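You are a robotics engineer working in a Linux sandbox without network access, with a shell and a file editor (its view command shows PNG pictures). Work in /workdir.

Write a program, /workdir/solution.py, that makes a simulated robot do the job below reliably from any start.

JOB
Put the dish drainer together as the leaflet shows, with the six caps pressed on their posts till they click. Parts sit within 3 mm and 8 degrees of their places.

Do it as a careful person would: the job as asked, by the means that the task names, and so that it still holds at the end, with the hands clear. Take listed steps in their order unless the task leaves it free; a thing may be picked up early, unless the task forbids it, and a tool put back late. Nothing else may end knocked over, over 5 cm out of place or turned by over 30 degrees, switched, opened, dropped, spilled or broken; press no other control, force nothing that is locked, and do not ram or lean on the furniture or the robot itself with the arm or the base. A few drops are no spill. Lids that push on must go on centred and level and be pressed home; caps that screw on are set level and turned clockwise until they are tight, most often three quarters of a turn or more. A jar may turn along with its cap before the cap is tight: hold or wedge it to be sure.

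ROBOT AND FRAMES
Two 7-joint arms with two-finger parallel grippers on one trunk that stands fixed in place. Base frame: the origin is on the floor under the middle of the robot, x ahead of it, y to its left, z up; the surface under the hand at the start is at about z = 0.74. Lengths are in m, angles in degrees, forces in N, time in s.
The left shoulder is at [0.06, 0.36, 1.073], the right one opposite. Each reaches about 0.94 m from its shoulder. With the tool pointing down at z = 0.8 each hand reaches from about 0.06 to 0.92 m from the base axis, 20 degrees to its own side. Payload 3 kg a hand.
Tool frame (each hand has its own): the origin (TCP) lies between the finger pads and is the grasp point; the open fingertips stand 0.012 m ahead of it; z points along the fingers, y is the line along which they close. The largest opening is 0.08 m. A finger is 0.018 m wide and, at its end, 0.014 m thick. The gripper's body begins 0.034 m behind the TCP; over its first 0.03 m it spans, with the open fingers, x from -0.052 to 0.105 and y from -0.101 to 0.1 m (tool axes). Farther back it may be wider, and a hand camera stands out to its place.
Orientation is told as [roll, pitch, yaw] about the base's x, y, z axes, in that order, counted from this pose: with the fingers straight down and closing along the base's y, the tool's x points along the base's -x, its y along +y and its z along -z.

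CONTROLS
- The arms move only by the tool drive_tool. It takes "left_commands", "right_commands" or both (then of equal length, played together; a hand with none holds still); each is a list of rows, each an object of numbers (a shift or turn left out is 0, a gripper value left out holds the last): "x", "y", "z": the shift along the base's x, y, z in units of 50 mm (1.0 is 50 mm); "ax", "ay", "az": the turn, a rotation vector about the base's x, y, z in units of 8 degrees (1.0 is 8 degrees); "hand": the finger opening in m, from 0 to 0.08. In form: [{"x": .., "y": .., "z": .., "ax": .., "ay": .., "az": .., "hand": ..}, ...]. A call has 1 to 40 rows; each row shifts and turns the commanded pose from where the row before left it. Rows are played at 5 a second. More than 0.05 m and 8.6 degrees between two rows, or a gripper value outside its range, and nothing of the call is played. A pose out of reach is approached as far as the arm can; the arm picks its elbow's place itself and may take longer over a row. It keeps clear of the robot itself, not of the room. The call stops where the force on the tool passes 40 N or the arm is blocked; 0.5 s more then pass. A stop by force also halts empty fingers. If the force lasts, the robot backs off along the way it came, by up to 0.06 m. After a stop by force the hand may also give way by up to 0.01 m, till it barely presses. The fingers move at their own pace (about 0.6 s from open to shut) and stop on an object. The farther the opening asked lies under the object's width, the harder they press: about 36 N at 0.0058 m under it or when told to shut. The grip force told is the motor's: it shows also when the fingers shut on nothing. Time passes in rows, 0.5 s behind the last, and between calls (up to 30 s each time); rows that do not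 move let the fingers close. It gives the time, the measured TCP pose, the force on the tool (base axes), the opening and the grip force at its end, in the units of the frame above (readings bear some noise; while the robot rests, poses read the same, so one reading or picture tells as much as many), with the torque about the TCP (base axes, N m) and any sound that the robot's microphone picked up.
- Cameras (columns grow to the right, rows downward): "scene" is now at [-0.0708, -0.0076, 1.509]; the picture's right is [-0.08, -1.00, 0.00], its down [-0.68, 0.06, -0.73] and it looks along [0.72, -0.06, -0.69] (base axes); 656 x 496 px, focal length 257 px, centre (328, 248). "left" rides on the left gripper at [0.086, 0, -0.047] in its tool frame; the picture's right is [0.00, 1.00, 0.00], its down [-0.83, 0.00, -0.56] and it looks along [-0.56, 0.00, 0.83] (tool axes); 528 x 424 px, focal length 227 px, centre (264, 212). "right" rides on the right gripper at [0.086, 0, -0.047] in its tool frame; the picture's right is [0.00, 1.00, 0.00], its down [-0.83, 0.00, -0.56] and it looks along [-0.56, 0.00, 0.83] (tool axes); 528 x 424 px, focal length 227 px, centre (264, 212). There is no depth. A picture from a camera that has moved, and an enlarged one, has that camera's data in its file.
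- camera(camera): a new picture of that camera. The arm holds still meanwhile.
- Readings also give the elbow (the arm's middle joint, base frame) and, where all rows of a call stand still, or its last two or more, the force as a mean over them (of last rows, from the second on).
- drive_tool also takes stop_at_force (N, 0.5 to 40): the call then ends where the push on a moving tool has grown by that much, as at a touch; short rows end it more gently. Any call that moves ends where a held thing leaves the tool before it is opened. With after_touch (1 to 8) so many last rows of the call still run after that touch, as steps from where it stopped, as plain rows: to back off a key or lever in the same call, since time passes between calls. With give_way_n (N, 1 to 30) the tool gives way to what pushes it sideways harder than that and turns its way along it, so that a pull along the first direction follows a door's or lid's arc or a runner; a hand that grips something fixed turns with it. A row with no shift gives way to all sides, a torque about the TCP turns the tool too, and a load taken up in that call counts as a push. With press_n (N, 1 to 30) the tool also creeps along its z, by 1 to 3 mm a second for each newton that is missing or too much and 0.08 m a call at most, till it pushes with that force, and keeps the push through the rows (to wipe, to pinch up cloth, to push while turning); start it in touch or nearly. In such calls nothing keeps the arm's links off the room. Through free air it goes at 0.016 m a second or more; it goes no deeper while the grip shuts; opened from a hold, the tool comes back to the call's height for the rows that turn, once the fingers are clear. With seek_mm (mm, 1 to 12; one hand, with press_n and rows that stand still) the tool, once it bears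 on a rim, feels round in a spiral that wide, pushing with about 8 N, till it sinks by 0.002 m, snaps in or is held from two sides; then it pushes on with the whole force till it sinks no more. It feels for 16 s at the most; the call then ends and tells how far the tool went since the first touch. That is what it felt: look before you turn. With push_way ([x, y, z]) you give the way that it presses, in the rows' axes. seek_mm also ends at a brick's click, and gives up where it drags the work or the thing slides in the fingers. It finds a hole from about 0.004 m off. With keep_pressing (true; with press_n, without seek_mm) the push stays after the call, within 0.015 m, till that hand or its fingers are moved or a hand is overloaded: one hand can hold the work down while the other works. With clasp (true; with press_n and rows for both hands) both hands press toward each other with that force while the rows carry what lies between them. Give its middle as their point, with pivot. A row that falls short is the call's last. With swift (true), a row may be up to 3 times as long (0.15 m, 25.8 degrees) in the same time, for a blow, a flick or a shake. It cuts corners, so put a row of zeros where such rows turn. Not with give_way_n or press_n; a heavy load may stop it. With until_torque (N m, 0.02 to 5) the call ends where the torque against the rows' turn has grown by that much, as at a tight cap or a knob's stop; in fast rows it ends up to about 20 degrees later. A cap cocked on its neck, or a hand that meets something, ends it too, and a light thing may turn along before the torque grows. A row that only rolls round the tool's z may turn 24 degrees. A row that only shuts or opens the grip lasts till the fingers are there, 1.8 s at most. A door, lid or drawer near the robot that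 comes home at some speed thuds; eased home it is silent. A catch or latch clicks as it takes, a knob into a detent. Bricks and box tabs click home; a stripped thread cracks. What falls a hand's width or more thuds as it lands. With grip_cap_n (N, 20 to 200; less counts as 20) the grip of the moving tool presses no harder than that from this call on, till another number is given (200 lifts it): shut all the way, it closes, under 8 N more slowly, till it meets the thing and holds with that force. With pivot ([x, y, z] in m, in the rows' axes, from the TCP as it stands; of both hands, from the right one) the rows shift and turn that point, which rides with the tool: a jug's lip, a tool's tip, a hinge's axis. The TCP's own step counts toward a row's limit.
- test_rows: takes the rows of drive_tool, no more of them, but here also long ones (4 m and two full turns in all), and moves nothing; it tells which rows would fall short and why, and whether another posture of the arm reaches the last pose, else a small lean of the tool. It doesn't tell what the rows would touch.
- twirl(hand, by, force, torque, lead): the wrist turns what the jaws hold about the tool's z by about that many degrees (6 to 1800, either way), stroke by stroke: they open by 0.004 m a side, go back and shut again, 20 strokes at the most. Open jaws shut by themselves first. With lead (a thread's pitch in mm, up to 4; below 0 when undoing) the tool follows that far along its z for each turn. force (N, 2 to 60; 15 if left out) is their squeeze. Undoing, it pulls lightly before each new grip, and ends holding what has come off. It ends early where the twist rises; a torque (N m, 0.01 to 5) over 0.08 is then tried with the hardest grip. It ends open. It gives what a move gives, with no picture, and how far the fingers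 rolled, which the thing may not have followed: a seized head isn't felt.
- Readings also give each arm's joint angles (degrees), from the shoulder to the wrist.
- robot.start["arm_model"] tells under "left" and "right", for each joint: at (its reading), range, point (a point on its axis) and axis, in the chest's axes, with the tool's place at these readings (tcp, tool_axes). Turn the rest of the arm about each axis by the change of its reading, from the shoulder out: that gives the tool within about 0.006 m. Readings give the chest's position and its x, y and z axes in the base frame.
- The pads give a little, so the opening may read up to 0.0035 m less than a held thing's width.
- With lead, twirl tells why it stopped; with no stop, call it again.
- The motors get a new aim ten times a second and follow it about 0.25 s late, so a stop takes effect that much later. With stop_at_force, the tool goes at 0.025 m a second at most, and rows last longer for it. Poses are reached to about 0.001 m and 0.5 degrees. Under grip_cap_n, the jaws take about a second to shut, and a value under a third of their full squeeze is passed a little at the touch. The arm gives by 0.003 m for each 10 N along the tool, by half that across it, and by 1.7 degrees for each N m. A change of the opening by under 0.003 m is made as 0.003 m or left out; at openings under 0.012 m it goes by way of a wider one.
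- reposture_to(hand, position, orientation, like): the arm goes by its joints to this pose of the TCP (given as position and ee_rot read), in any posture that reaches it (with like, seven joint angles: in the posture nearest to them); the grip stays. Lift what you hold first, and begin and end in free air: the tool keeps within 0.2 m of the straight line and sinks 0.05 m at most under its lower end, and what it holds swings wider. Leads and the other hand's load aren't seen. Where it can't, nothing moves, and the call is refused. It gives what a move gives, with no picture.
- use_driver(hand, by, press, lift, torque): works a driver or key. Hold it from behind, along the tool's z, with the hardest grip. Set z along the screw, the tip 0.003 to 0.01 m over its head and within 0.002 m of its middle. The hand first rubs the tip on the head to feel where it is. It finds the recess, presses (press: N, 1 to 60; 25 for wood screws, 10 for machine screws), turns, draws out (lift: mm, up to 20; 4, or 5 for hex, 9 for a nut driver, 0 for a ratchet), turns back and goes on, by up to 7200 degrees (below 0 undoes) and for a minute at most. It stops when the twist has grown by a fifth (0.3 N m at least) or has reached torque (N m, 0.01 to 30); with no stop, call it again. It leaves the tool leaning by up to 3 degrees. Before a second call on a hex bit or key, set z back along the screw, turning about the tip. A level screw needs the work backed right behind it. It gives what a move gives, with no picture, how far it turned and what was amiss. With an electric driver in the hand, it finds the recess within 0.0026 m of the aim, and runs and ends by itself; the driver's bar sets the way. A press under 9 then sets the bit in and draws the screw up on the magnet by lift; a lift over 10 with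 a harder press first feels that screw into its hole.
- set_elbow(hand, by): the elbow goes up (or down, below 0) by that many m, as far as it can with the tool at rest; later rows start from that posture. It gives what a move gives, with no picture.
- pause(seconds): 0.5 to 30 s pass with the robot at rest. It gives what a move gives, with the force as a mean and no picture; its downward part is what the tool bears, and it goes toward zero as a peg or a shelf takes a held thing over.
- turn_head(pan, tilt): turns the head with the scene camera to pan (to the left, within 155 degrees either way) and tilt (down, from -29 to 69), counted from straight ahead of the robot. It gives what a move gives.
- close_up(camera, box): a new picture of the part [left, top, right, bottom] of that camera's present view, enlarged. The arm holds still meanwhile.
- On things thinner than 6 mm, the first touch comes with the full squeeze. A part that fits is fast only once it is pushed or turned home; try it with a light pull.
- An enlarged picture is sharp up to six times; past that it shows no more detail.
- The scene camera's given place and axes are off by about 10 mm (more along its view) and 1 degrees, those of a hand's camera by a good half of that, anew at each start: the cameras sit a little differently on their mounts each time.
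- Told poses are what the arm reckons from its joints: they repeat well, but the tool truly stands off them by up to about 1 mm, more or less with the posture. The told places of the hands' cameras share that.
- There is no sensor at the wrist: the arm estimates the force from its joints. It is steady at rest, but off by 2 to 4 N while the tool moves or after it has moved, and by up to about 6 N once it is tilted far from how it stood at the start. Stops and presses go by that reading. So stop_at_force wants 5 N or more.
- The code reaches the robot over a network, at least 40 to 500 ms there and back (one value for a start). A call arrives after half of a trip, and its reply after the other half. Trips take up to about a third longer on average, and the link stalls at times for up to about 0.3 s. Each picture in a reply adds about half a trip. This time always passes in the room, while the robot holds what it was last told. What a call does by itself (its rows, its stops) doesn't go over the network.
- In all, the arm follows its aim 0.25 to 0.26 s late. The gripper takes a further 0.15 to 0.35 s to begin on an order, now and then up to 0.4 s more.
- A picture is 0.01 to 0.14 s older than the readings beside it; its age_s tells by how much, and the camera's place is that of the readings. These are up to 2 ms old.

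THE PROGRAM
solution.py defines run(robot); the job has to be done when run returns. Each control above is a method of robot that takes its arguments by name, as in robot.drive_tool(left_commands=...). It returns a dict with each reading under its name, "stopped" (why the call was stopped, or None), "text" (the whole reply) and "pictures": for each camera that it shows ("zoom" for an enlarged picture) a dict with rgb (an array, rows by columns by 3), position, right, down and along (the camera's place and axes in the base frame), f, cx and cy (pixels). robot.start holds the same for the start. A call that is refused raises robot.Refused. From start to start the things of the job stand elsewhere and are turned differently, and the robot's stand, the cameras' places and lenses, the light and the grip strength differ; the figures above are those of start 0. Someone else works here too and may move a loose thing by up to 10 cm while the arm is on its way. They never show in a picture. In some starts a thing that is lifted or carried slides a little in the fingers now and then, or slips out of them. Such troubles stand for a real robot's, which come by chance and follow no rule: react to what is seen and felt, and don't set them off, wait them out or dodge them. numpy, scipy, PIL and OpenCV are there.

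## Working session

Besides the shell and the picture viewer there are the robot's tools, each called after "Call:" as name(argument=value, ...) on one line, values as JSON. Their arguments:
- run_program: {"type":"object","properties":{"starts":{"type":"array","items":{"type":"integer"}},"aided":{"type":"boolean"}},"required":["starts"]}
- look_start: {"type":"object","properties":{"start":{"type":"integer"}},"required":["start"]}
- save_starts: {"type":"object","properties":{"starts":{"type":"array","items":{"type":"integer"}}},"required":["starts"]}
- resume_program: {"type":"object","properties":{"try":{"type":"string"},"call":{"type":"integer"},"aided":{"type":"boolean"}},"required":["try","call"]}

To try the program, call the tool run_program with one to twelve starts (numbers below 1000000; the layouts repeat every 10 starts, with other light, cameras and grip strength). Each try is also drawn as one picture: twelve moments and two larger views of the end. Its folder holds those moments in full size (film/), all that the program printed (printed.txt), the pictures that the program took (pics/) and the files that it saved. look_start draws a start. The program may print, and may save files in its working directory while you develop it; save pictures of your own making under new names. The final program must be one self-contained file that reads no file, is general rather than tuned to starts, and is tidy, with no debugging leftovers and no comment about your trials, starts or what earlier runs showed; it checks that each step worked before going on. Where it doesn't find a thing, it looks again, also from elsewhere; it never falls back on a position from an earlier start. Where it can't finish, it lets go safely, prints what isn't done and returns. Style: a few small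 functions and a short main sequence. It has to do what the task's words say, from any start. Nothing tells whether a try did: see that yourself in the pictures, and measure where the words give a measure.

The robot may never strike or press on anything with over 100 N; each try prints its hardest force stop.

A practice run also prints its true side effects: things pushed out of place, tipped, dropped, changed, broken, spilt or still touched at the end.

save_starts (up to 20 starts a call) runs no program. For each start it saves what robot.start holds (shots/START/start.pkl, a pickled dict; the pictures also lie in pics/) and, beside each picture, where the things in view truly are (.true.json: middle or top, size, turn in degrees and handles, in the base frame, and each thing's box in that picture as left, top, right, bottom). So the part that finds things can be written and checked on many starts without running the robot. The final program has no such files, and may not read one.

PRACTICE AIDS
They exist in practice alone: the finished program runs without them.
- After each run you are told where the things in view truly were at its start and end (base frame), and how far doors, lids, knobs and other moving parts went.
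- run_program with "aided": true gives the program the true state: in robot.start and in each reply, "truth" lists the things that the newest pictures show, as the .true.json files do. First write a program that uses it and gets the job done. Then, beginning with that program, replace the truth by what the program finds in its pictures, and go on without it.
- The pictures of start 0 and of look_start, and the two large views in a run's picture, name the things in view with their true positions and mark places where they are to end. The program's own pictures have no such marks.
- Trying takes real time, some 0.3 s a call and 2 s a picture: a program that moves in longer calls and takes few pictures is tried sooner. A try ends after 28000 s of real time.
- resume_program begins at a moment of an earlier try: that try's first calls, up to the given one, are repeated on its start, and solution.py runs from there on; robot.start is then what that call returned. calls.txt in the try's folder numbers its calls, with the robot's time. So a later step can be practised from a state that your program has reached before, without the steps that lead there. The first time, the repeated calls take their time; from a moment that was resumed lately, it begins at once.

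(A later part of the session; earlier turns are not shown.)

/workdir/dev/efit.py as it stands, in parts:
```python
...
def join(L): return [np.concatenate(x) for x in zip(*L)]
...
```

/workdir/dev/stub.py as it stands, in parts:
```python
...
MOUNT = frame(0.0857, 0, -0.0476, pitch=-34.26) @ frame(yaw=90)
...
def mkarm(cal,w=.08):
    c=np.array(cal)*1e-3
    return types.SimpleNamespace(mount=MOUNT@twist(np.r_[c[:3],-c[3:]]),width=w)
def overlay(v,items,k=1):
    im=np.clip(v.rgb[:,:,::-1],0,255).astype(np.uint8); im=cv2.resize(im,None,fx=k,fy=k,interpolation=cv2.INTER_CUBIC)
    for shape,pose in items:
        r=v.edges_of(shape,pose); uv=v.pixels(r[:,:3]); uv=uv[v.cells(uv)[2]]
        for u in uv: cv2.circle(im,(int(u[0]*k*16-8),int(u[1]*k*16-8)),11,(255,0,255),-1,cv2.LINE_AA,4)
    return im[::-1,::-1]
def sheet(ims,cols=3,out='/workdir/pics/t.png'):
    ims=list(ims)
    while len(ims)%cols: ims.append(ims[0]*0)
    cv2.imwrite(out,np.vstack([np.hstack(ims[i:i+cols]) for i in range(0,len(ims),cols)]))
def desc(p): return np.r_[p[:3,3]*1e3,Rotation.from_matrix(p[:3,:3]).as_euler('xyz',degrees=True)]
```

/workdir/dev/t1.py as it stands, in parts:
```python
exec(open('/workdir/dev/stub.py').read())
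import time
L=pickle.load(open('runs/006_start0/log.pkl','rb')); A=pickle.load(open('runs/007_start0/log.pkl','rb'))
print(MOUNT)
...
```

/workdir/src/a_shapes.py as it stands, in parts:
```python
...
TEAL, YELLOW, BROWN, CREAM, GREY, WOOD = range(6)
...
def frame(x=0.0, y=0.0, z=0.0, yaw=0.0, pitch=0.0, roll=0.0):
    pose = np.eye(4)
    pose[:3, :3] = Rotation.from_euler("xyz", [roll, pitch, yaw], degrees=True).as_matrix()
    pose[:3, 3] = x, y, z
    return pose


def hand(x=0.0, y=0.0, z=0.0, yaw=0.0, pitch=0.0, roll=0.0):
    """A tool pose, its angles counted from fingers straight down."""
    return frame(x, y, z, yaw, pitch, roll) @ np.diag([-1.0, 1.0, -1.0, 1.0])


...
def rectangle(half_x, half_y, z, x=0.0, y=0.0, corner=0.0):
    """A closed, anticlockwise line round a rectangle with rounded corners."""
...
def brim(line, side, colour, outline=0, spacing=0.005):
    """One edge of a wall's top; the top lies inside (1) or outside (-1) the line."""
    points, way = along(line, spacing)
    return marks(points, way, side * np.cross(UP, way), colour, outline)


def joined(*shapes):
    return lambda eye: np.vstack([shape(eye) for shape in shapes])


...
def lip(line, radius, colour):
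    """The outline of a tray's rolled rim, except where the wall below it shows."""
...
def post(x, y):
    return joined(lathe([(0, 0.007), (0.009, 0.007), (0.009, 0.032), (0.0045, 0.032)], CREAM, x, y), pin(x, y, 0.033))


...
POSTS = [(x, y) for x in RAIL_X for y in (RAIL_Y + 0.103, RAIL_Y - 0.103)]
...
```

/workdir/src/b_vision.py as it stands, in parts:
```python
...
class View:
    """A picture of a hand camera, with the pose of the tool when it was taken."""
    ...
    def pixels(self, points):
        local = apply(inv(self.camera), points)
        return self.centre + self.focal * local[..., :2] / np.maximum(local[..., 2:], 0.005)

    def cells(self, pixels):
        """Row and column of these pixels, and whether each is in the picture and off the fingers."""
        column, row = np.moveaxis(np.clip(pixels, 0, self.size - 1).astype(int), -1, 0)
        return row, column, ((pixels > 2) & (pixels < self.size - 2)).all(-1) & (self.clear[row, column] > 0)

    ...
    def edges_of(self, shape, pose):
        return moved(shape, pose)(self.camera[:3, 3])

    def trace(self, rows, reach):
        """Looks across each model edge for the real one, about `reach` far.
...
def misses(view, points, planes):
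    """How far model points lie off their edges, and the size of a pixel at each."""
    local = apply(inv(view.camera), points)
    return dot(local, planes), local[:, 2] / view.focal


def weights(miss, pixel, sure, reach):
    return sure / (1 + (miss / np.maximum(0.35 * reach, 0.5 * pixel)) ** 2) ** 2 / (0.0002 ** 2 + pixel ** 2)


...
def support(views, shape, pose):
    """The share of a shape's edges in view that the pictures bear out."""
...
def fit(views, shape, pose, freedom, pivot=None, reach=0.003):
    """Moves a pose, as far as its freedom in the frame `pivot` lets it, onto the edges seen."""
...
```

```bash
cd /workdir; head -c 1200 shots/0/pics/000_left.true.json; echo; ls shots/0/pics; cat runs/007_start0/printed.txt | tail -30
```

```text
{"time_s": 0.0, "things": [{"name": "plate rail", "centre": [0.617, 0.271, 0.751], "size": [0.23, 0.022, 0.014], "yaw": -88.0, "tilt": 0, "foot_top_z": [0.744, 0.758], "box": [260, 185, 402, 204]}, {"name": "plate rail", "centre": [0.671, 0.273, 0.751], "size": [0.23, 0.022, 0.014], "yaw": -88.0, "tilt": 0, "foot_top_z": [0.744, 0.758], "box": [261, 212, 392, 229]}, {"name": "cup rail", "centre": [0.725, 0.274, 0.751], "size": [0.23, 0.022, 0.014], "yaw": -88.0, "tilt": 0, "foot_top_z": [0.744, 0.758], "box": [262, 235, 383, 251]}, {"name": "plate hoop", "centre": [0.628, -0.435, 0.791], "size": [0.09, 0.012, 0.092], "yaw": -94.0, "tilt": 0, "foot_top_z": [0.745, 0.837]}, {"name": "plate hoop", "centre": [0.68, -0.439, 0.791], "size": [0.09, 0.012, 0.092], "yaw": -94.0, "tilt": 0, "foot_top_z": [0.745, 0.837]}, {"name": "plate hoop", "centre": [0.731, -0.442, 0.791], "size": [0.09, 0.012, 0.092], "yaw": -94.0, "tilt": 0, "foot_top_z": [0.745, 0.837]}, {"name": "plate hoop", "centre": [0.783, -0.446, 0.791], "size": [0.09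, 0.012, 0.092], "yaw": -94.0, "tilt": 0, "foot_top_z": [0.745, 0.837]}, {"name": "plate hoop", "centre": [0.835, -0.449, 0.791], "size": [0.09, 0.012, 0.092], "yaw
000_left.json
000_left.png
000_left.true.json
000_right.json
000_right.png
000_right.true.json
000_scene.json
000_scene.png
000_scene.true.json
right 34.8 [0.6276, -0.4343, 0.833] [-0.1, -0.3, 86.2] F [0.1, -0.5, -1.0] w 0.0299 0.0 None
right 36.3 [0.6275, -0.4343, 0.8331] [-0.1, -0.3, 86.2] F [0.0, -0.4, -1.0] w 0.0058 36.1 None
right 38.7 [0.6281, -0.4348, 0.9006] [-0.1, 0.2, 86.2] F [0.4, 0.1, -1.7] w 0.0058 35.8 None
right 42.8 [0.5505, -0.0011, 0.9499] [0.4, -0.1, -0.2] F [0.6, 0.3, -0.9] w 0.0058 36.7 None
left 47.0 [0.5501, 0.2999, 0.9998] [0.0, 0.0, -90.1] F [-0.2, 0.9, -1.0] w 0.0801 0.1 None
left 49.4 [0.5508, 0.2005, 0.9941] [0.2, -45.2, -90.1] F [0.2, -2.5, -0.7] w 0.0801 0.0 None
right 54.5 [0.5506, 0.0007, 0.9503] [-0.4, 0.0, -89.7] F [-0.2, -0.6, -0.3] w 0.0058 36.4 None
right 58.4 [0.5505, -0.0012, 0.9499] [0.1, -0.1, -0.7] F [0.3, -0.7, -0.8] w 0.0058 36.0 None
left 60.8 [0.5497, 0.3001, 1.0] [-0.1, -0.1, -89.9] F [1.6, -2.3, -3.3] w 0.0801 0.1 None
left 64.2 [0.6507, 0.3, 0.9996] [0.0, 0.3, 0.1] F [-0.6, -0.8, -1.8] w 0.0801 0.1 None
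right 67.7 [0.6286, -0.4339, 0.8992] [-0.1, 0.2, 85.4] F [0.9, -1.6, -0.1] w 0.0058 35.8 None
right 68.9 [0.6278, -0.435, 0.8601] [0.4, -0.3, 86.4] F [0.0, -0.4, -2.0] w 0.0058 35.9 None
right 70.7 [0.6281, -0.4355, 0.8444] [-0.1, -0.2, 86.4] F [-1.5, 1.0, 0.0] w 0.0058 36.0 stopped in row 1 (right hand): the force on the tool changed by as much as was asked; the commanded pose now lies on the row's line, as far along as the tool got
right 72.1 [0.6281, -0.4354, 0.8447] [-0.1, -0.3, 86.4] F [-0.7, 1.1, 0.2] w 0.0298 0.0 None
right 73.6 [0.6278, -0.4347, 0.9001] [0.2, 0.3, 85.8] F [0.3, -0.4, -0.5] w 0.0298 0.0 None
right 76.5 [0.5502, -0.0996, 0.9497] [-0.1, -0.1, 90.0] F [0.7, -1.5, -0.7] w 0.0298 0.0 None
left 78.9 [0.7864, 0.1757, 0.9001] [-0.1, 0.1, 0.0] F [0.7, -1.3, -0.3] w 0.0303 0.0 None
left 80.4 [0.7877, 0.1762, 0.8449] [-0.1, 0.1, 0.1] F [0.8, 0.0, -0.2] w 0.0303 0.1 None
left 81.8 [0.7876, 0.1762, 0.8449] [-0.1, 0.1, 0.1] F [1.0, -0.1, 0.0] w 0.0143 36.0 None
left 85.0 [0.7866, 0.1763, 0.9506] [0.4, -0.1, 0.1] F [1.1, -2.1, -2.5] w 0.0143 36.3 None
left 87.9 [0.5498, 0.1998, 0.9693] [-0.2, -0.1, -0.3] F [0.5, -0.5, -0.7] w 0.0143 36.3 None
right 90.6 [0.5505, -0.0007, 1.0035] [0.1, -45.0, 90.0] F [-3.0, -0.7, -1.5] w 0.0298 0.0 None
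left 94.3 [0.787, 0.1758, 0.9504] [-0.1, 0.0, 0.2] F [0.3, -1.0, -1.6] w 0.0143 36.6 None
left 96.0 [0.7871, 0.1768, 0.8703] [-0.1, 0.1, -0.3] F [2.7, -0.6, -1.9] w 0.0143 36.4 None
left 98.4 [0.7878, 0.1747, 0.8449] [0.4, 0.1, 0.2] F [1.9, 1.7, 0.0] w 0.0143 35.5 stopped in row 2 (left hand): the force on the tool changed by as much as was asked; the commanded pose now lies on the row's line, as far along as the tool got
left 99.6 [0.7878, 0.1749, 0.8449] [0.4, 0.1, 0.2] F [1.8, 1.9, -0.8] w 0.0303 0.2 None
left 101.0 [0.787, 0.1769, 0.92] [-0.1, 0.0, 0.2] F [1.3, -2.3, -2.7] w 0.0303 0.1 None
left 102.6 [0.8134, 0.2895, 0.936] [-0.1, -4.9, 0.0] F [1.6, -0.1, -0.3] w 0.0303 0.0 None
left 106.1 [0.818, 0.2522, 0.9497] [0.1, -5.2, 49.9] F [1.5, -1.1, -1.4] w 0.0303 0.1 None
left 110.9 [0.8182, 0.3278, 0.9514] [0.1, -4.8, -50.1] F [0.8, -3.5, -1.1] w 0.0303 0.0 None
```

View /workdir/pics/t_a.png

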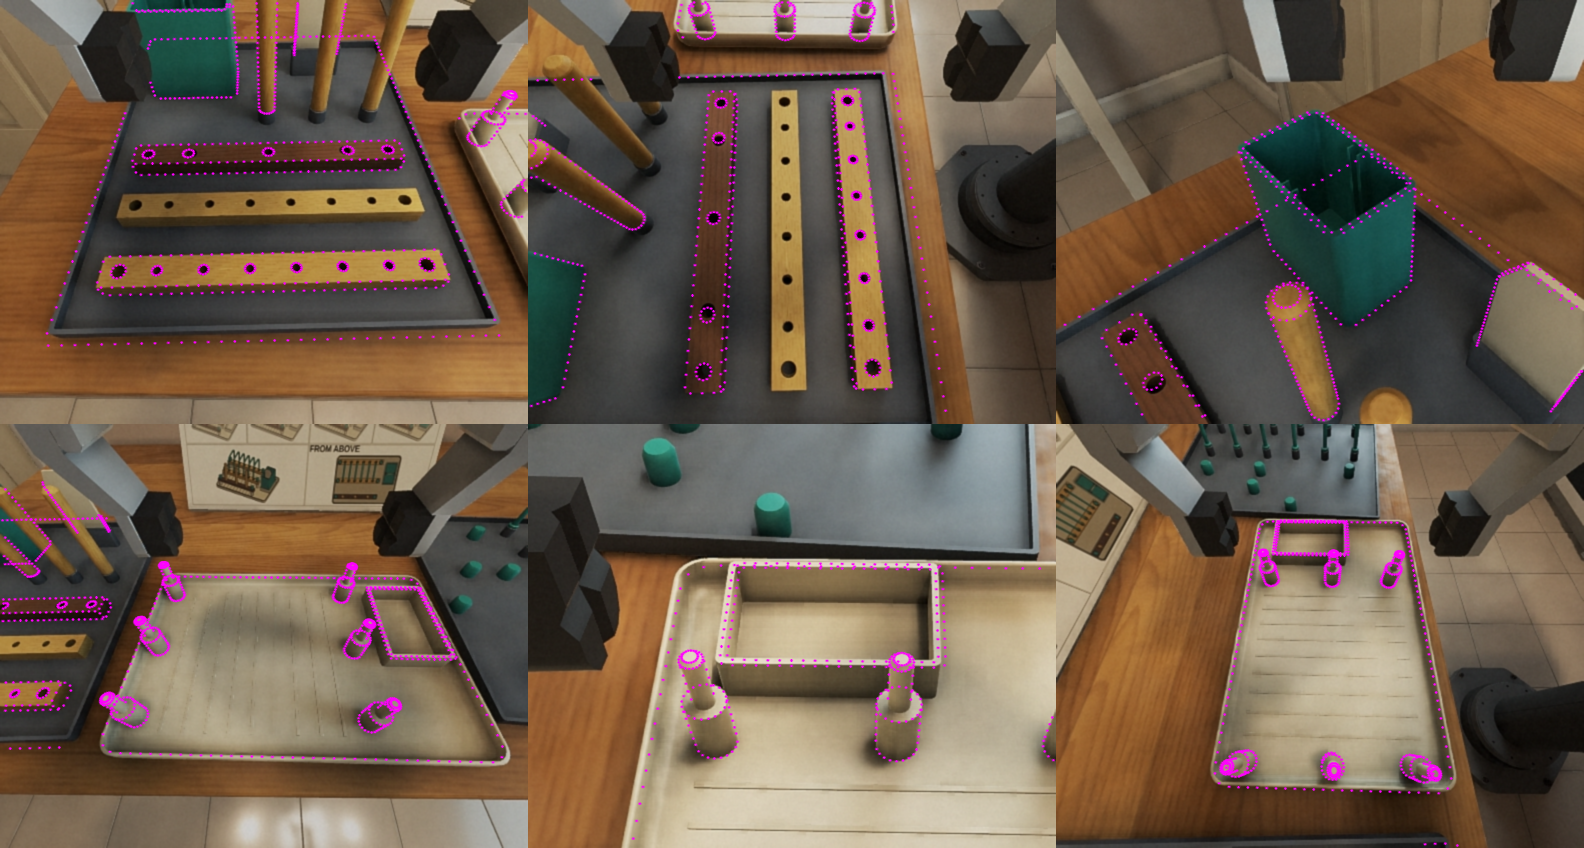

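```bash
cd /workdir; python3 - <<'E'
import json,glob,pickle
for s in range(10):
    d={}
    for f in sorted(glob.glob(f'shots/{s}/pics/*.true.json'))+sorted(glob.glob(f'shots/{s+10}/pics/*.true.json')):
        for o in json.load(open(f))['things']:
            d[(o['name'],tuple(round(x,2) for x in o['centre']))]=o
    st=pickle.load(open(f'shots/{s}/start.pkl','rb'))
    print('==',s,st['left_position'],st['left_ee_rot'],st['right_position'],st['right_ee_rot'])
    by={}
    for (n,p),o in d.items(): by.setdefault(n,[]).append((o['centre'][0],o['centre'][1],o.get('yaw')))
    for n,v in by.items():
        v=sorted(v)
        if 'hoop' in n or 'plate rail' in n: v=[v[0],v[-1]]
        print('  ',n,' '.join('(%.3f,%.3f,%d)'%x for x in v), [o['size'] for (m,p),o in d.items() if m==n][0] if s<1 or 'tray' in n or 'pan' in n else '')
E
```

```text
== 0 [0.5093, 0.154, 1.0357] [0.0, 0.0, 0.0] [0.6104, -0.2938, 1.0439] [0.0, 0.0, 0.1]
   plate rail (0.617,0.271,-88) (0.671,0.273,-88) [0.23, 0.022, 0.014]
   cup rail (0.725,0.274,-88) [0.23, 0.022, 0.014]
   plate hoop (0.628,-0.435,-94) (0.887,-0.453,-94) [0.09, 0.012, 0.092]
   cup peg (0.784,0.276,-88) (0.786,0.226,-88) (0.787,0.176,-88) [0.015, 0.015, 0.113]
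   cutlery holder (0.847,0.353,2) [0.054, 0.088, 0.085]
   cutlery divider (0.866,0.223,-88) [0.046, 0.004, 0.101]
   post cap (0.641,-0.350,78) (0.664,-0.549,86) [0.018, 0.018, 0.016]
== 1 [0.5654, 0.1202, 1.0725] [0.0, 0.0, 0.1] [0.5601, -0.415, 1.0349] [0.0, 0.0, 0.0]
   plate rail (0.628,0.216,-90) (0.682,0.216,-90) 
   cup rail (0.736,0.216,-90) 
   plate hoop (0.629,-0.518,-88) (0.889,-0.511,-88) 
   cup peg (0.795,0.116,-90) (0.795,0.166,-90) (0.795,0.216,-90) 
   cutlery holder (0.827,0.308,-178) 
   cutlery divider (0.875,0.161,-90) 
   post cap (0.605,-0.291,-151) (0.678,-0.372,-114) 
== 2 [0.6329, 0.1548, 1.0548] [0.0, 0.0, 0.0] [0.5374, -0.2314, 1.0456] [0.0, 0.1, 0.0]
   plate rail (0.645,0.328,-90) (0.699,0.328,-90) 
   cup rail (0.753,0.327,-90) 
   plate hoop (0.630,-0.396,-90) (0.890,-0.396,-90) 
   cup peg (0.812,0.227,-90) (0.812,0.277,-90) (0.812,0.327,-90) 
   cutlery holder (0.857,0.409,99) 
   cutlery divider (0.892,0.271,-90) 
   post cap (0.632,-0.266,103) (0.667,-0.279,59) 
== 3 [0.6251, 0.1927, 1.0049] [0.0, 0.0, 0.0] [0.5943, -0.3249, 1.0575] [0.0, 0.0, 0.1]
   plate rail (0.616,0.358,-89) (0.670,0.359,-89) 
   cup rail (0.724,0.359,-89) 
   plate hoop (0.629,-0.360,-96) (0.887,-0.387,-96) 
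   cup peg (0.783,0.360,-89) (0.784,0.260,-89) (0.784,0.310,-89) 
   cutlery holder (0.849,0.419,-177) 
   cutlery divider (0.864,0.305,-89) 
   post cap (0.644,-0.223,89) (0.709,-0.257,-68) 
== 4 [0.6618, 0.2027, 1.0706] [-0.1, -0.1, 0.1] [0.4646, -0.3384, 1.0166] [0.0, 0.0, -0.1]
   plate rail (0.646,0.274,-91) (0.700,0.273,-91) 
   cup rail (0.754,0.272,-91) 
   plate hoop (0.630,-0.446,-90) (0.890,-0.446,-90) 
   cup peg (0.811,0.170,-91) (0.812,0.220,-91) (0.813,0.270,-91) 
   cutlery holder (0.883,0.362,-77) 
   cutlery divider (0.892,0.214,-91) 
   post cap (0.637,-0.307,85) (0.657,-0.560,-63) 
== 5 [0.477, 0.2097, 1.0846] [-0.1, 0.2, 0.1] [0.5165, -0.2025, 1.0472] [0.0, 0.0, 0.0]
   plate rail (0.626,0.426,-93) (0.680,0.423,-93) 
   cup rail (0.734,0.420,-93) 
   plate hoop (0.635,-0.287,-92) (0.895,-0.298,-92) 
   cup peg (0.788,0.317,-93) (0.790,0.367,-93) (0.793,0.417,-93) 
   cutlery holder (0.857,0.504,-125) 
   cutlery divider (0.870,0.358,-93) 
   post cap (0.616,-0.182,-3) (0.699,-0.147,59) 
== 6 [0.6025, 0.154, 1.056] [0.0, 0.0, 0.0] [0.5568, -0.3963, 1.0577] [-0.1, -0.1, 0.2]
   plate rail (0.628,0.316,-90) (0.682,0.316,-90) 
   cup rail (0.736,0.316,-90) 
   plate hoop (0.639,-0.400,-92) (0.899,-0.408,-92) 
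   cup peg (0.795,0.216,-90) (0.795,0.266,-90) (0.795,0.316,-90) 
   cutlery holder (0.831,0.382,-95) 
   cutlery divider (0.875,0.261,-90) 
   post cap (0.610,-0.429,86) (0.650,-0.286,157) 
== 7 [0.5608, 0.2179, 1.0792] [0.0, 0.0, -0.2] [0.5324, -0.2965, 1.0632] [-0.1, 0.0, 0.1]
   plate rail (0.622,0.390,-92) (0.676,0.388,-92) 
   cup rail (0.730,0.387,-92) 
   plate hoop (0.630,-0.346,-90) (0.890,-0.346,-90) 
   cup peg (0.786,0.285,-92) (0.787,0.335,-92) (0.789,0.385,-92) 
   cutlery holder (0.856,0.458,-2) 
   cutlery divider (0.867,0.328,-92) 
   post cap (0.613,-0.180,62) (0.684,-0.162,45) 
== 8 [0.4881, 0.2279, 1.046] [0.0, 0.1, 0.2] [0.378, -0.6341, 1.0231] [0.0, 0.0, -0.1]
   plate rail (0.614,0.445,-89) (0.668,0.446,-89) 
   cup rail (0.722,0.446,-89) 
   plate hoop (0.636,-0.324,-88) (0.895,-0.313,-88) 
   cup peg (0.781,0.397,-89) (0.781,0.447,-89) (0.782,0.347,-89) 
   cutlery holder (0.799,0.516,6) 
   cutlery divider (0.861,0.393,-89) 
   post cap (0.632,-0.148,38) (0.679,-0.234,-123) 
== 9 [0.585, 0.2195, 1.0193] [0.0, 0.0, 0.0] [0.5132, -0.3071, 1.0328] [0.0, 0.0, 0.0]
   plate rail (0.620,0.340,-93) (0.674,0.338,-93) 
   cup rail (0.727,0.335,-93) 
   plate hoop (0.639,-0.422,-86) (0.898,-0.404,-86) 
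   cup peg (0.781,0.232,-93) (0.784,0.282,-93) (0.786,0.332,-93) 
   cutlery holder (0.855,0.403,-3) 
   cutlery divider (0.863,0.272,-93) 
   post cap (0.576,-0.410,69) (0.651,-0.303,-172) 
```

```bash
cd /workdir; cat > dev/t2.py <<'E'
exec(open('/workdir/dev/stub.py').read())
from scipy.optimize import least_squares
L=pickle.load(open('runs/006_start0/log.pkl','rb')); A=pickle.load(open('runs/007_start0/log.pkl','rb'))
arm=mkarm([4.5,1.0,5.7,3.4,-10.3,2.5]); 
def V(p,a=arm): a.width=p['read'][p['hand']+'_width']; return View(p,a)
def fitdims(views,make,x0,pose,reaches=(.004,.003,.002,.001,.0007,.0007)):
    x=np.array(x0,float)
    for reach in reaches:
        J=[];r=[];W=[]
        for v in views:
            rows=v.edges_of(make(x),pose); keep=v.cells(v.pixels(rows[:,:3]))[2]
            pts,planes,sure=v.trace(rows,reach); m,px=misses(v,pts,planes)
            cols=[]
            for k in range(len(x)):
                y=x.copy(); y[k]+=1e-6; rr=v.edges_of(make(y),pose)
                if len(rr)!=len(rows): cols=None;break
                cols.append((misses(v,rr[keep,:3],planes)[0]-m)/1e-6)
            if cols is None: continue
            J.append(np.array(cols).T); r.append(m); W.append(weights(m,px,sure,reach))
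        J=np.vstack(J); r=np.concatenate(r); W=np.concatenate(W)
        x=x-np.linalg.solve((J.T*W)@J+1e3*np.eye(len(x)),(J.T*W)@r)
    print(x*1e3,support(views,make(x),pose)); return x
T=[V(p) for p in L[7:27]]
p,s=fit(T,joined(*(post(x,y) for x,y in POSTS)),frame(.6724,-.063,.7408,-.75),(5,5,1,0,0,3)); print(desc(p),s)
def sock(x): return joined(brim(rectangle(x[2],x[3],x[5],x[0],x[1]),-1,CREAM),brim(rectangle(x[2]+x[4],x[3]+x[4],x[5],x[0],x[1],corner=.003),1,CREAM))
a=fitdims(T,sock,[.028,-.1195,.045,.0278,.003,.027],p,(.001,.001,.0007,.0007,.0007))
def rim(x): return joined(brim(rectangle(x[2],x[3],x[4],x[0],x[1],corner=.014),1,CREAM))
b=fitdims(T,rim,[0,0,.105,.158,.018],p)
def rim2(x): return lip(rectangle(x[2],x[3],x[4],x[0],x[1],corner=.012),.002,CREAM)
c=fitdims(T,rim2,[0,0,.103,.156,.016],p)
R=[V(q) for q in L[:7]]+[V(q) for q in A[24:30]]
def mat(x): return lip(rectangle(x[2],x[3],x[4],x[0],x[1]),.001,GREY)
m=frame(.749,.275,.7408,1.7)
d=fitdims(R,mat,[0,0,.17,.137,.012],m)
items=[(sock(a),p),(rim2(c),p),(mat(d),m)]
sheet([overlay(v,items) for v in (R[0],R[5],R[9],T[0],T[12],T[7])])
E
python3 dev/t2.py
```

```text
[672.52 -63.17 740.75  -0.    -0.    -0.75] 0.8368553
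[  28.1  -119.69   44.86   27.66    3.21   27.28] 0.5850631
[ -0.05   0.87 104.76 157.94  20.48] 0.7561023
[ -0.05   2.46 102.92 154.51  19.59] 0.8135027
[ -0.26   0.35 169.   137.23  11.68] 0.66150075
```

View /workdir/pics/t.png

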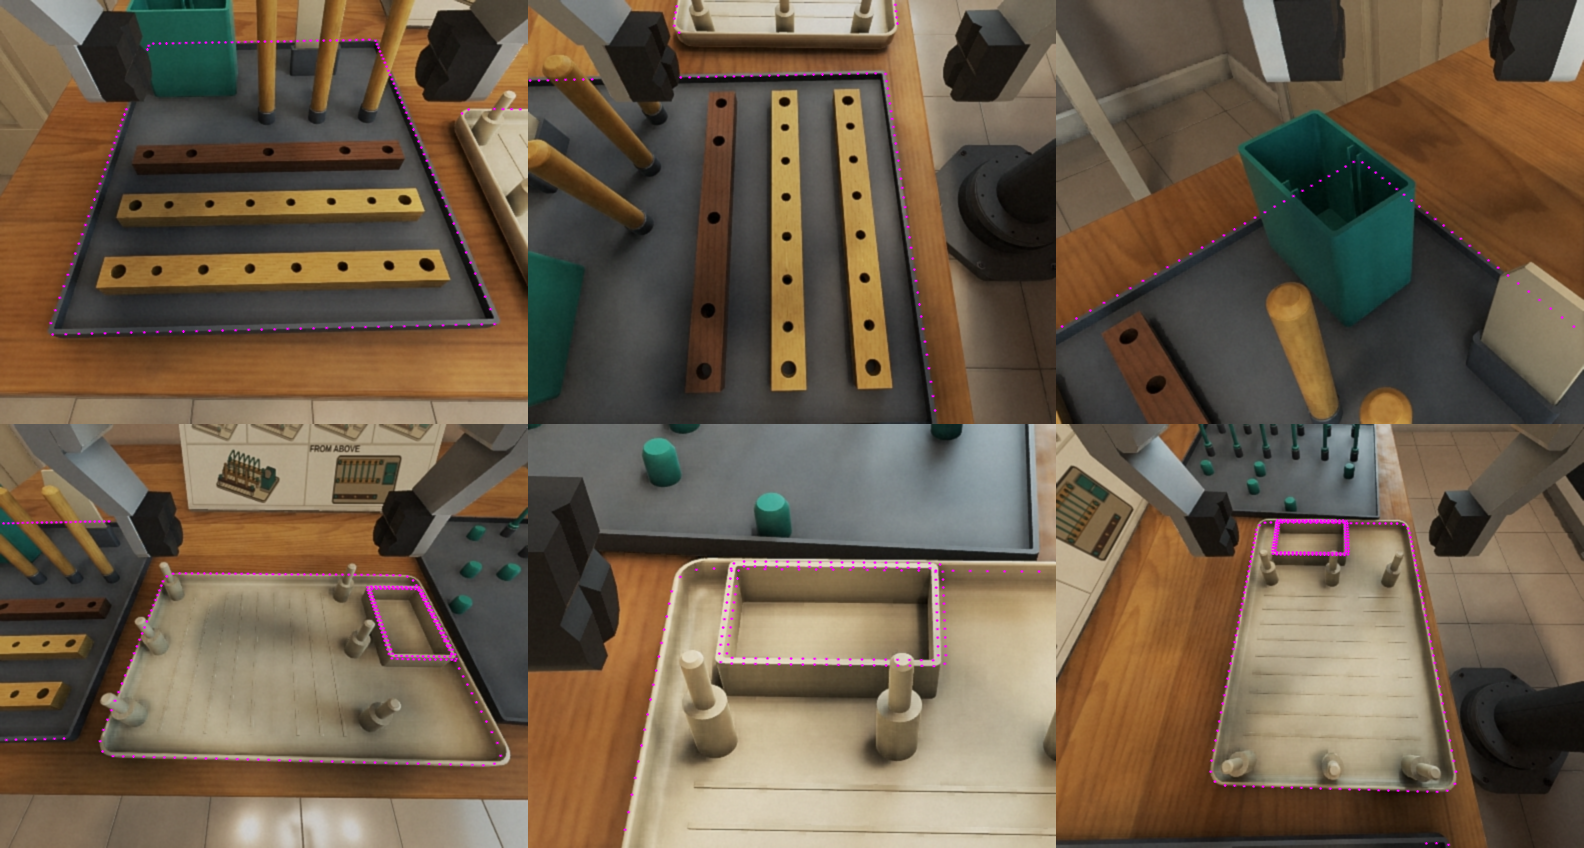

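```bash
cd /workdir; python3 - <<'E'
import cv2
ims=[cv2.imread(f'shots/{s}/pics/000_{c}.png') for s in (1,5,8) for c in ('left','right')]
import numpy as np
ims=[i[::-1,::-1] for i in ims]
cv2.imwrite('pics/t_b.png',np.vstack([np.hstack(ims[0::2]),np.hstack(ims[1::2])]))
E
```

```text
(no output)
```

View /workdir/pics/t_b.png

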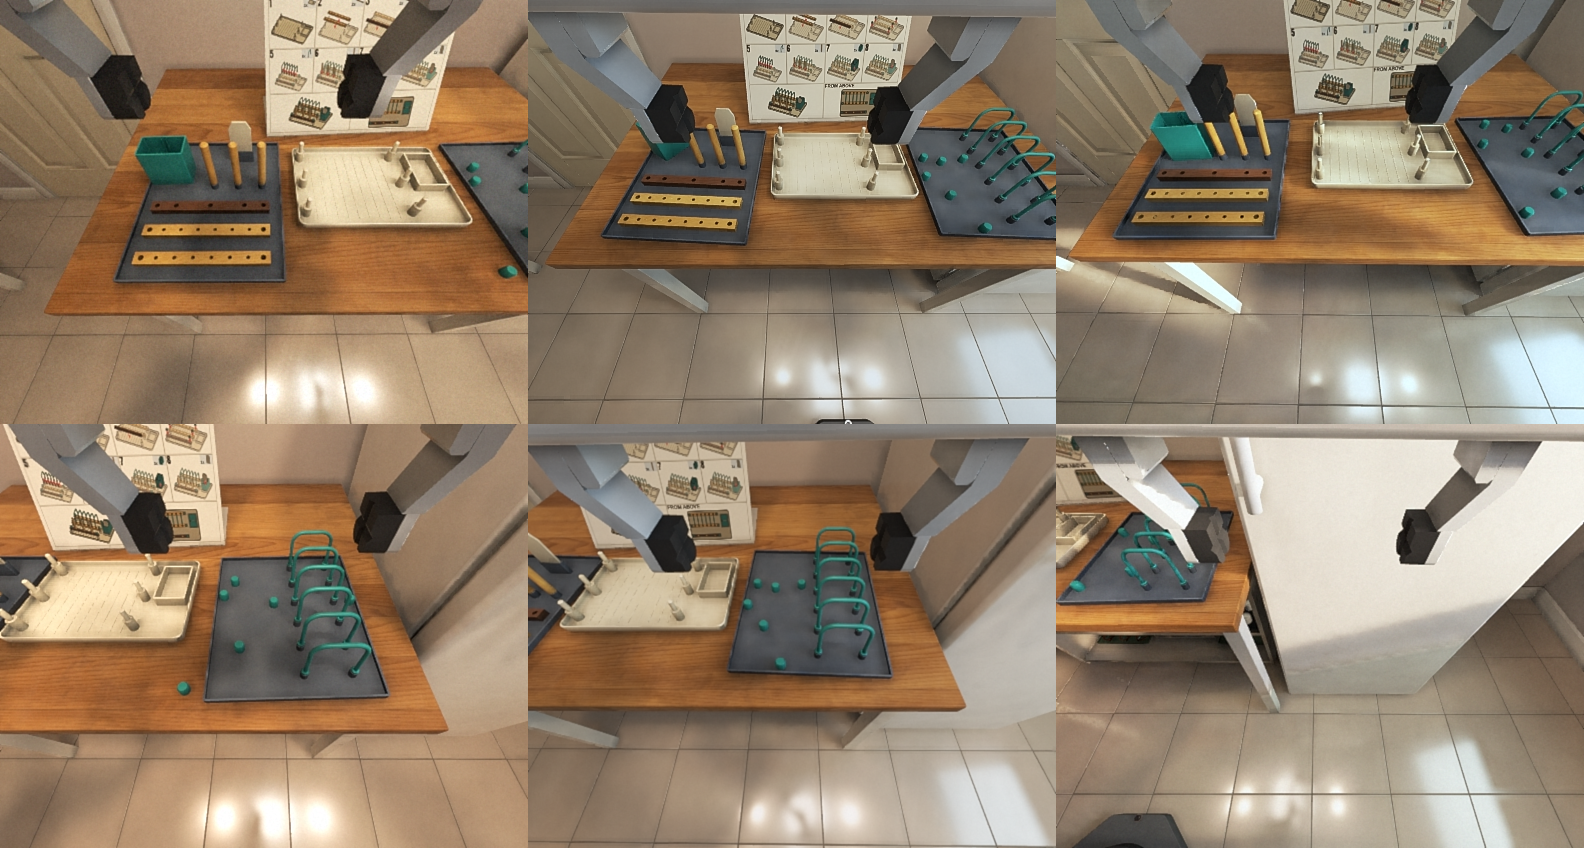

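```bash
cd /workdir; df -h . | tail -1; head -12 runs/007_start0/calls.txt | cut -c1-300; ls runs/007_start0/pics | head -8; cat runs/007_start0/pics/$(ls runs/007_start0/pics | grep json | tail -1); python3 - <<'E'
exec(open('/workdir/dev/stub.py').read())
for s in range(0,20,3):
    st=pickle.load(open(f'shots/{s}/start.pkl','rb'))
    for h in ('left','right'):
        p=st['pictures'][h]; r=st[h+'_ee_rot']; T=hand(*st[h+'_position'],r[2],r[1],r[0])
        C=frame(*p['position']); C[:3,:3]=Rotation.from_matrix(np.c_[p['right'],p['down'],p['along']]).as_matrix()
        print(s,h,desc(inv(T)@C@inv(MOUNT)),p['f'],p['rgb'].shape)
print([ (j['at'],j['range']) for j in st['arm_model']['left']['joints']] if 'joints' in st['arm_model']['left'] else st['arm_model']['left'])
print([ (j['at'],j['range']) for j in st['arm_model']['right']['joints']] if 'joints' in st['arm_model']['right'] else '')
print(st.keys())
E
```

```text
/dev/vda        252G  1.6G   80G   2% /
1 2.9 s drive_tool
2 5.7 s drive_tool
3 6.0 s camera
4 6.5 s close_up
5 9.1 s drive_tool
6 9.4 s camera
7 9.9 s close_up
8 13.3 s drive_tool
9 13.7 s camera
10 14.2 s close_up
11 17.8 s drive_tool
12 18.1 s close_up
000_left.json
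000_left.png
000_right.json
000_right.png
000_scene.json
000_scene.png
004_right.json
004_right.png
{"position": [0.7599, 0.3958, 0.9923], "right": [0.7669, 0.6419, 0.0019], "down": [0.4979, -0.5967, 0.6294], "along": [0.4051, -0.4816, -0.7771], "f": 453.5, "cx": 316.0, "cy": 154.0, "age_s": 0.105}0 left [ 0.8  -0.89 -0.9   0.03 -0.   -0.03] 226.8 (424, 528, 3)
0 right [ 0.7   0.29 -0.7   0.06  0.    0.01] 226.8 (424, 528, 3)
3 left [ 0.59  1.19 -1.22 -0.02 -0.01  0.08] 226.8 (424, 528, 3)
3 right [-0.63  0.11 -0.86 -0.01 -0.04  0.03] 226.8 (424, 528, 3)
6 left [ 1.04 -0.97 -1.12 -0.05  0.05  0.01] 226.8 (424, 528, 3)
6 right [ 0.74  0.28 -0.7  -0.06  0.03  0.06] 226.8 (424, 528, 3)
9 left [-0.56  0.98 -0.82  0.02  0.05  0.07] 226.8 (424, 528, 3)
9 right [-0.08 -0.47 -0.67 -0.02  0.02  0.06] 226.8 (424, 528, 3)
12 left [-0.58 -0.92 -1.17  0.03  0.02 -0.1 ] 226.8 (424, 528, 3)
12 right [ 0.51 -0.15 -0.5   0.03  0.03 -0.12] 226.8 (424, 528, 3)
15 left [ 1.25 -0.7  -0.58  0.02  0.04  0.04] 226.8 (424, 528, 3)
15 right [ 0.39  0.74 -0.82  0.05 -0.01  0.01] 226.8 (424, 528, 3)
18 left [ 1.   -0.74 -0.8  -0.04  0.    0.16] 226.8 (424, 528, 3)
18 right [ 0.18  0.17 -0.43 -0.04 -0.02  0.08] 226.8 (424, 528, 3)
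{'at': [1.81, -3.45, 1.13, 125.18, 0.08, 58.27, 2.94], 'range': [[-164.0, 164.0], [-99.0, 99.0], [-164.0, 164.0], [6.0, 174.0], [-164.0, 164.0], [-33.0, 179.0], [-209.0, 119.0]], 'point': [[0.06, 0.36, 0.0], [0.06, 0.36, 0.0], [0.041, 0.3606, 0.3154], [0.1232, 0.3564, 0.3204], [0.4927, 0.3376, 0.1886], [0.4927, 0.3376, 0.1886], [0.5806, 0.3332, 0.0816]], 'axis': [[0.0, 0.0, -1.0], [0.0315, 0.9995, 0.0], [0.0601, -0.0019, -0.9982], [0.0512, 0.9987, 0.0012], [-0.8494, 0.0429, 0.526], [0.0505, 0.9987, 0.0], [0.0001, 0.0, 1.0]], 'slides': [False, False, False, False, False, False, False], 'tcp': [0.5806, 0.3332, -0.0184], 'tool_axes': [[-1.0, -0.0008, 0.0001], [-0.0008, 1.0, 0.0], [-0.0001, 0.0, -1.0]]}

dict_keys(['stopped', 'text', 'clock', 'left_position', 'left_ee_rot', 'left_ft_force', 'left_wrist_torque', 'left_width', 'left_finger_force', 'left_joint angles', 'left_elbow', 'right_position', 'right_ee_rot', 'right_ft_force', 'right_wrist_torque', 'right_width', 'right_finger_force', 'right_joint angles', 'right_elbow', 'chest position', 'chest axes', 'head pan, tilt', 'pictures', 'arm_model'])
```

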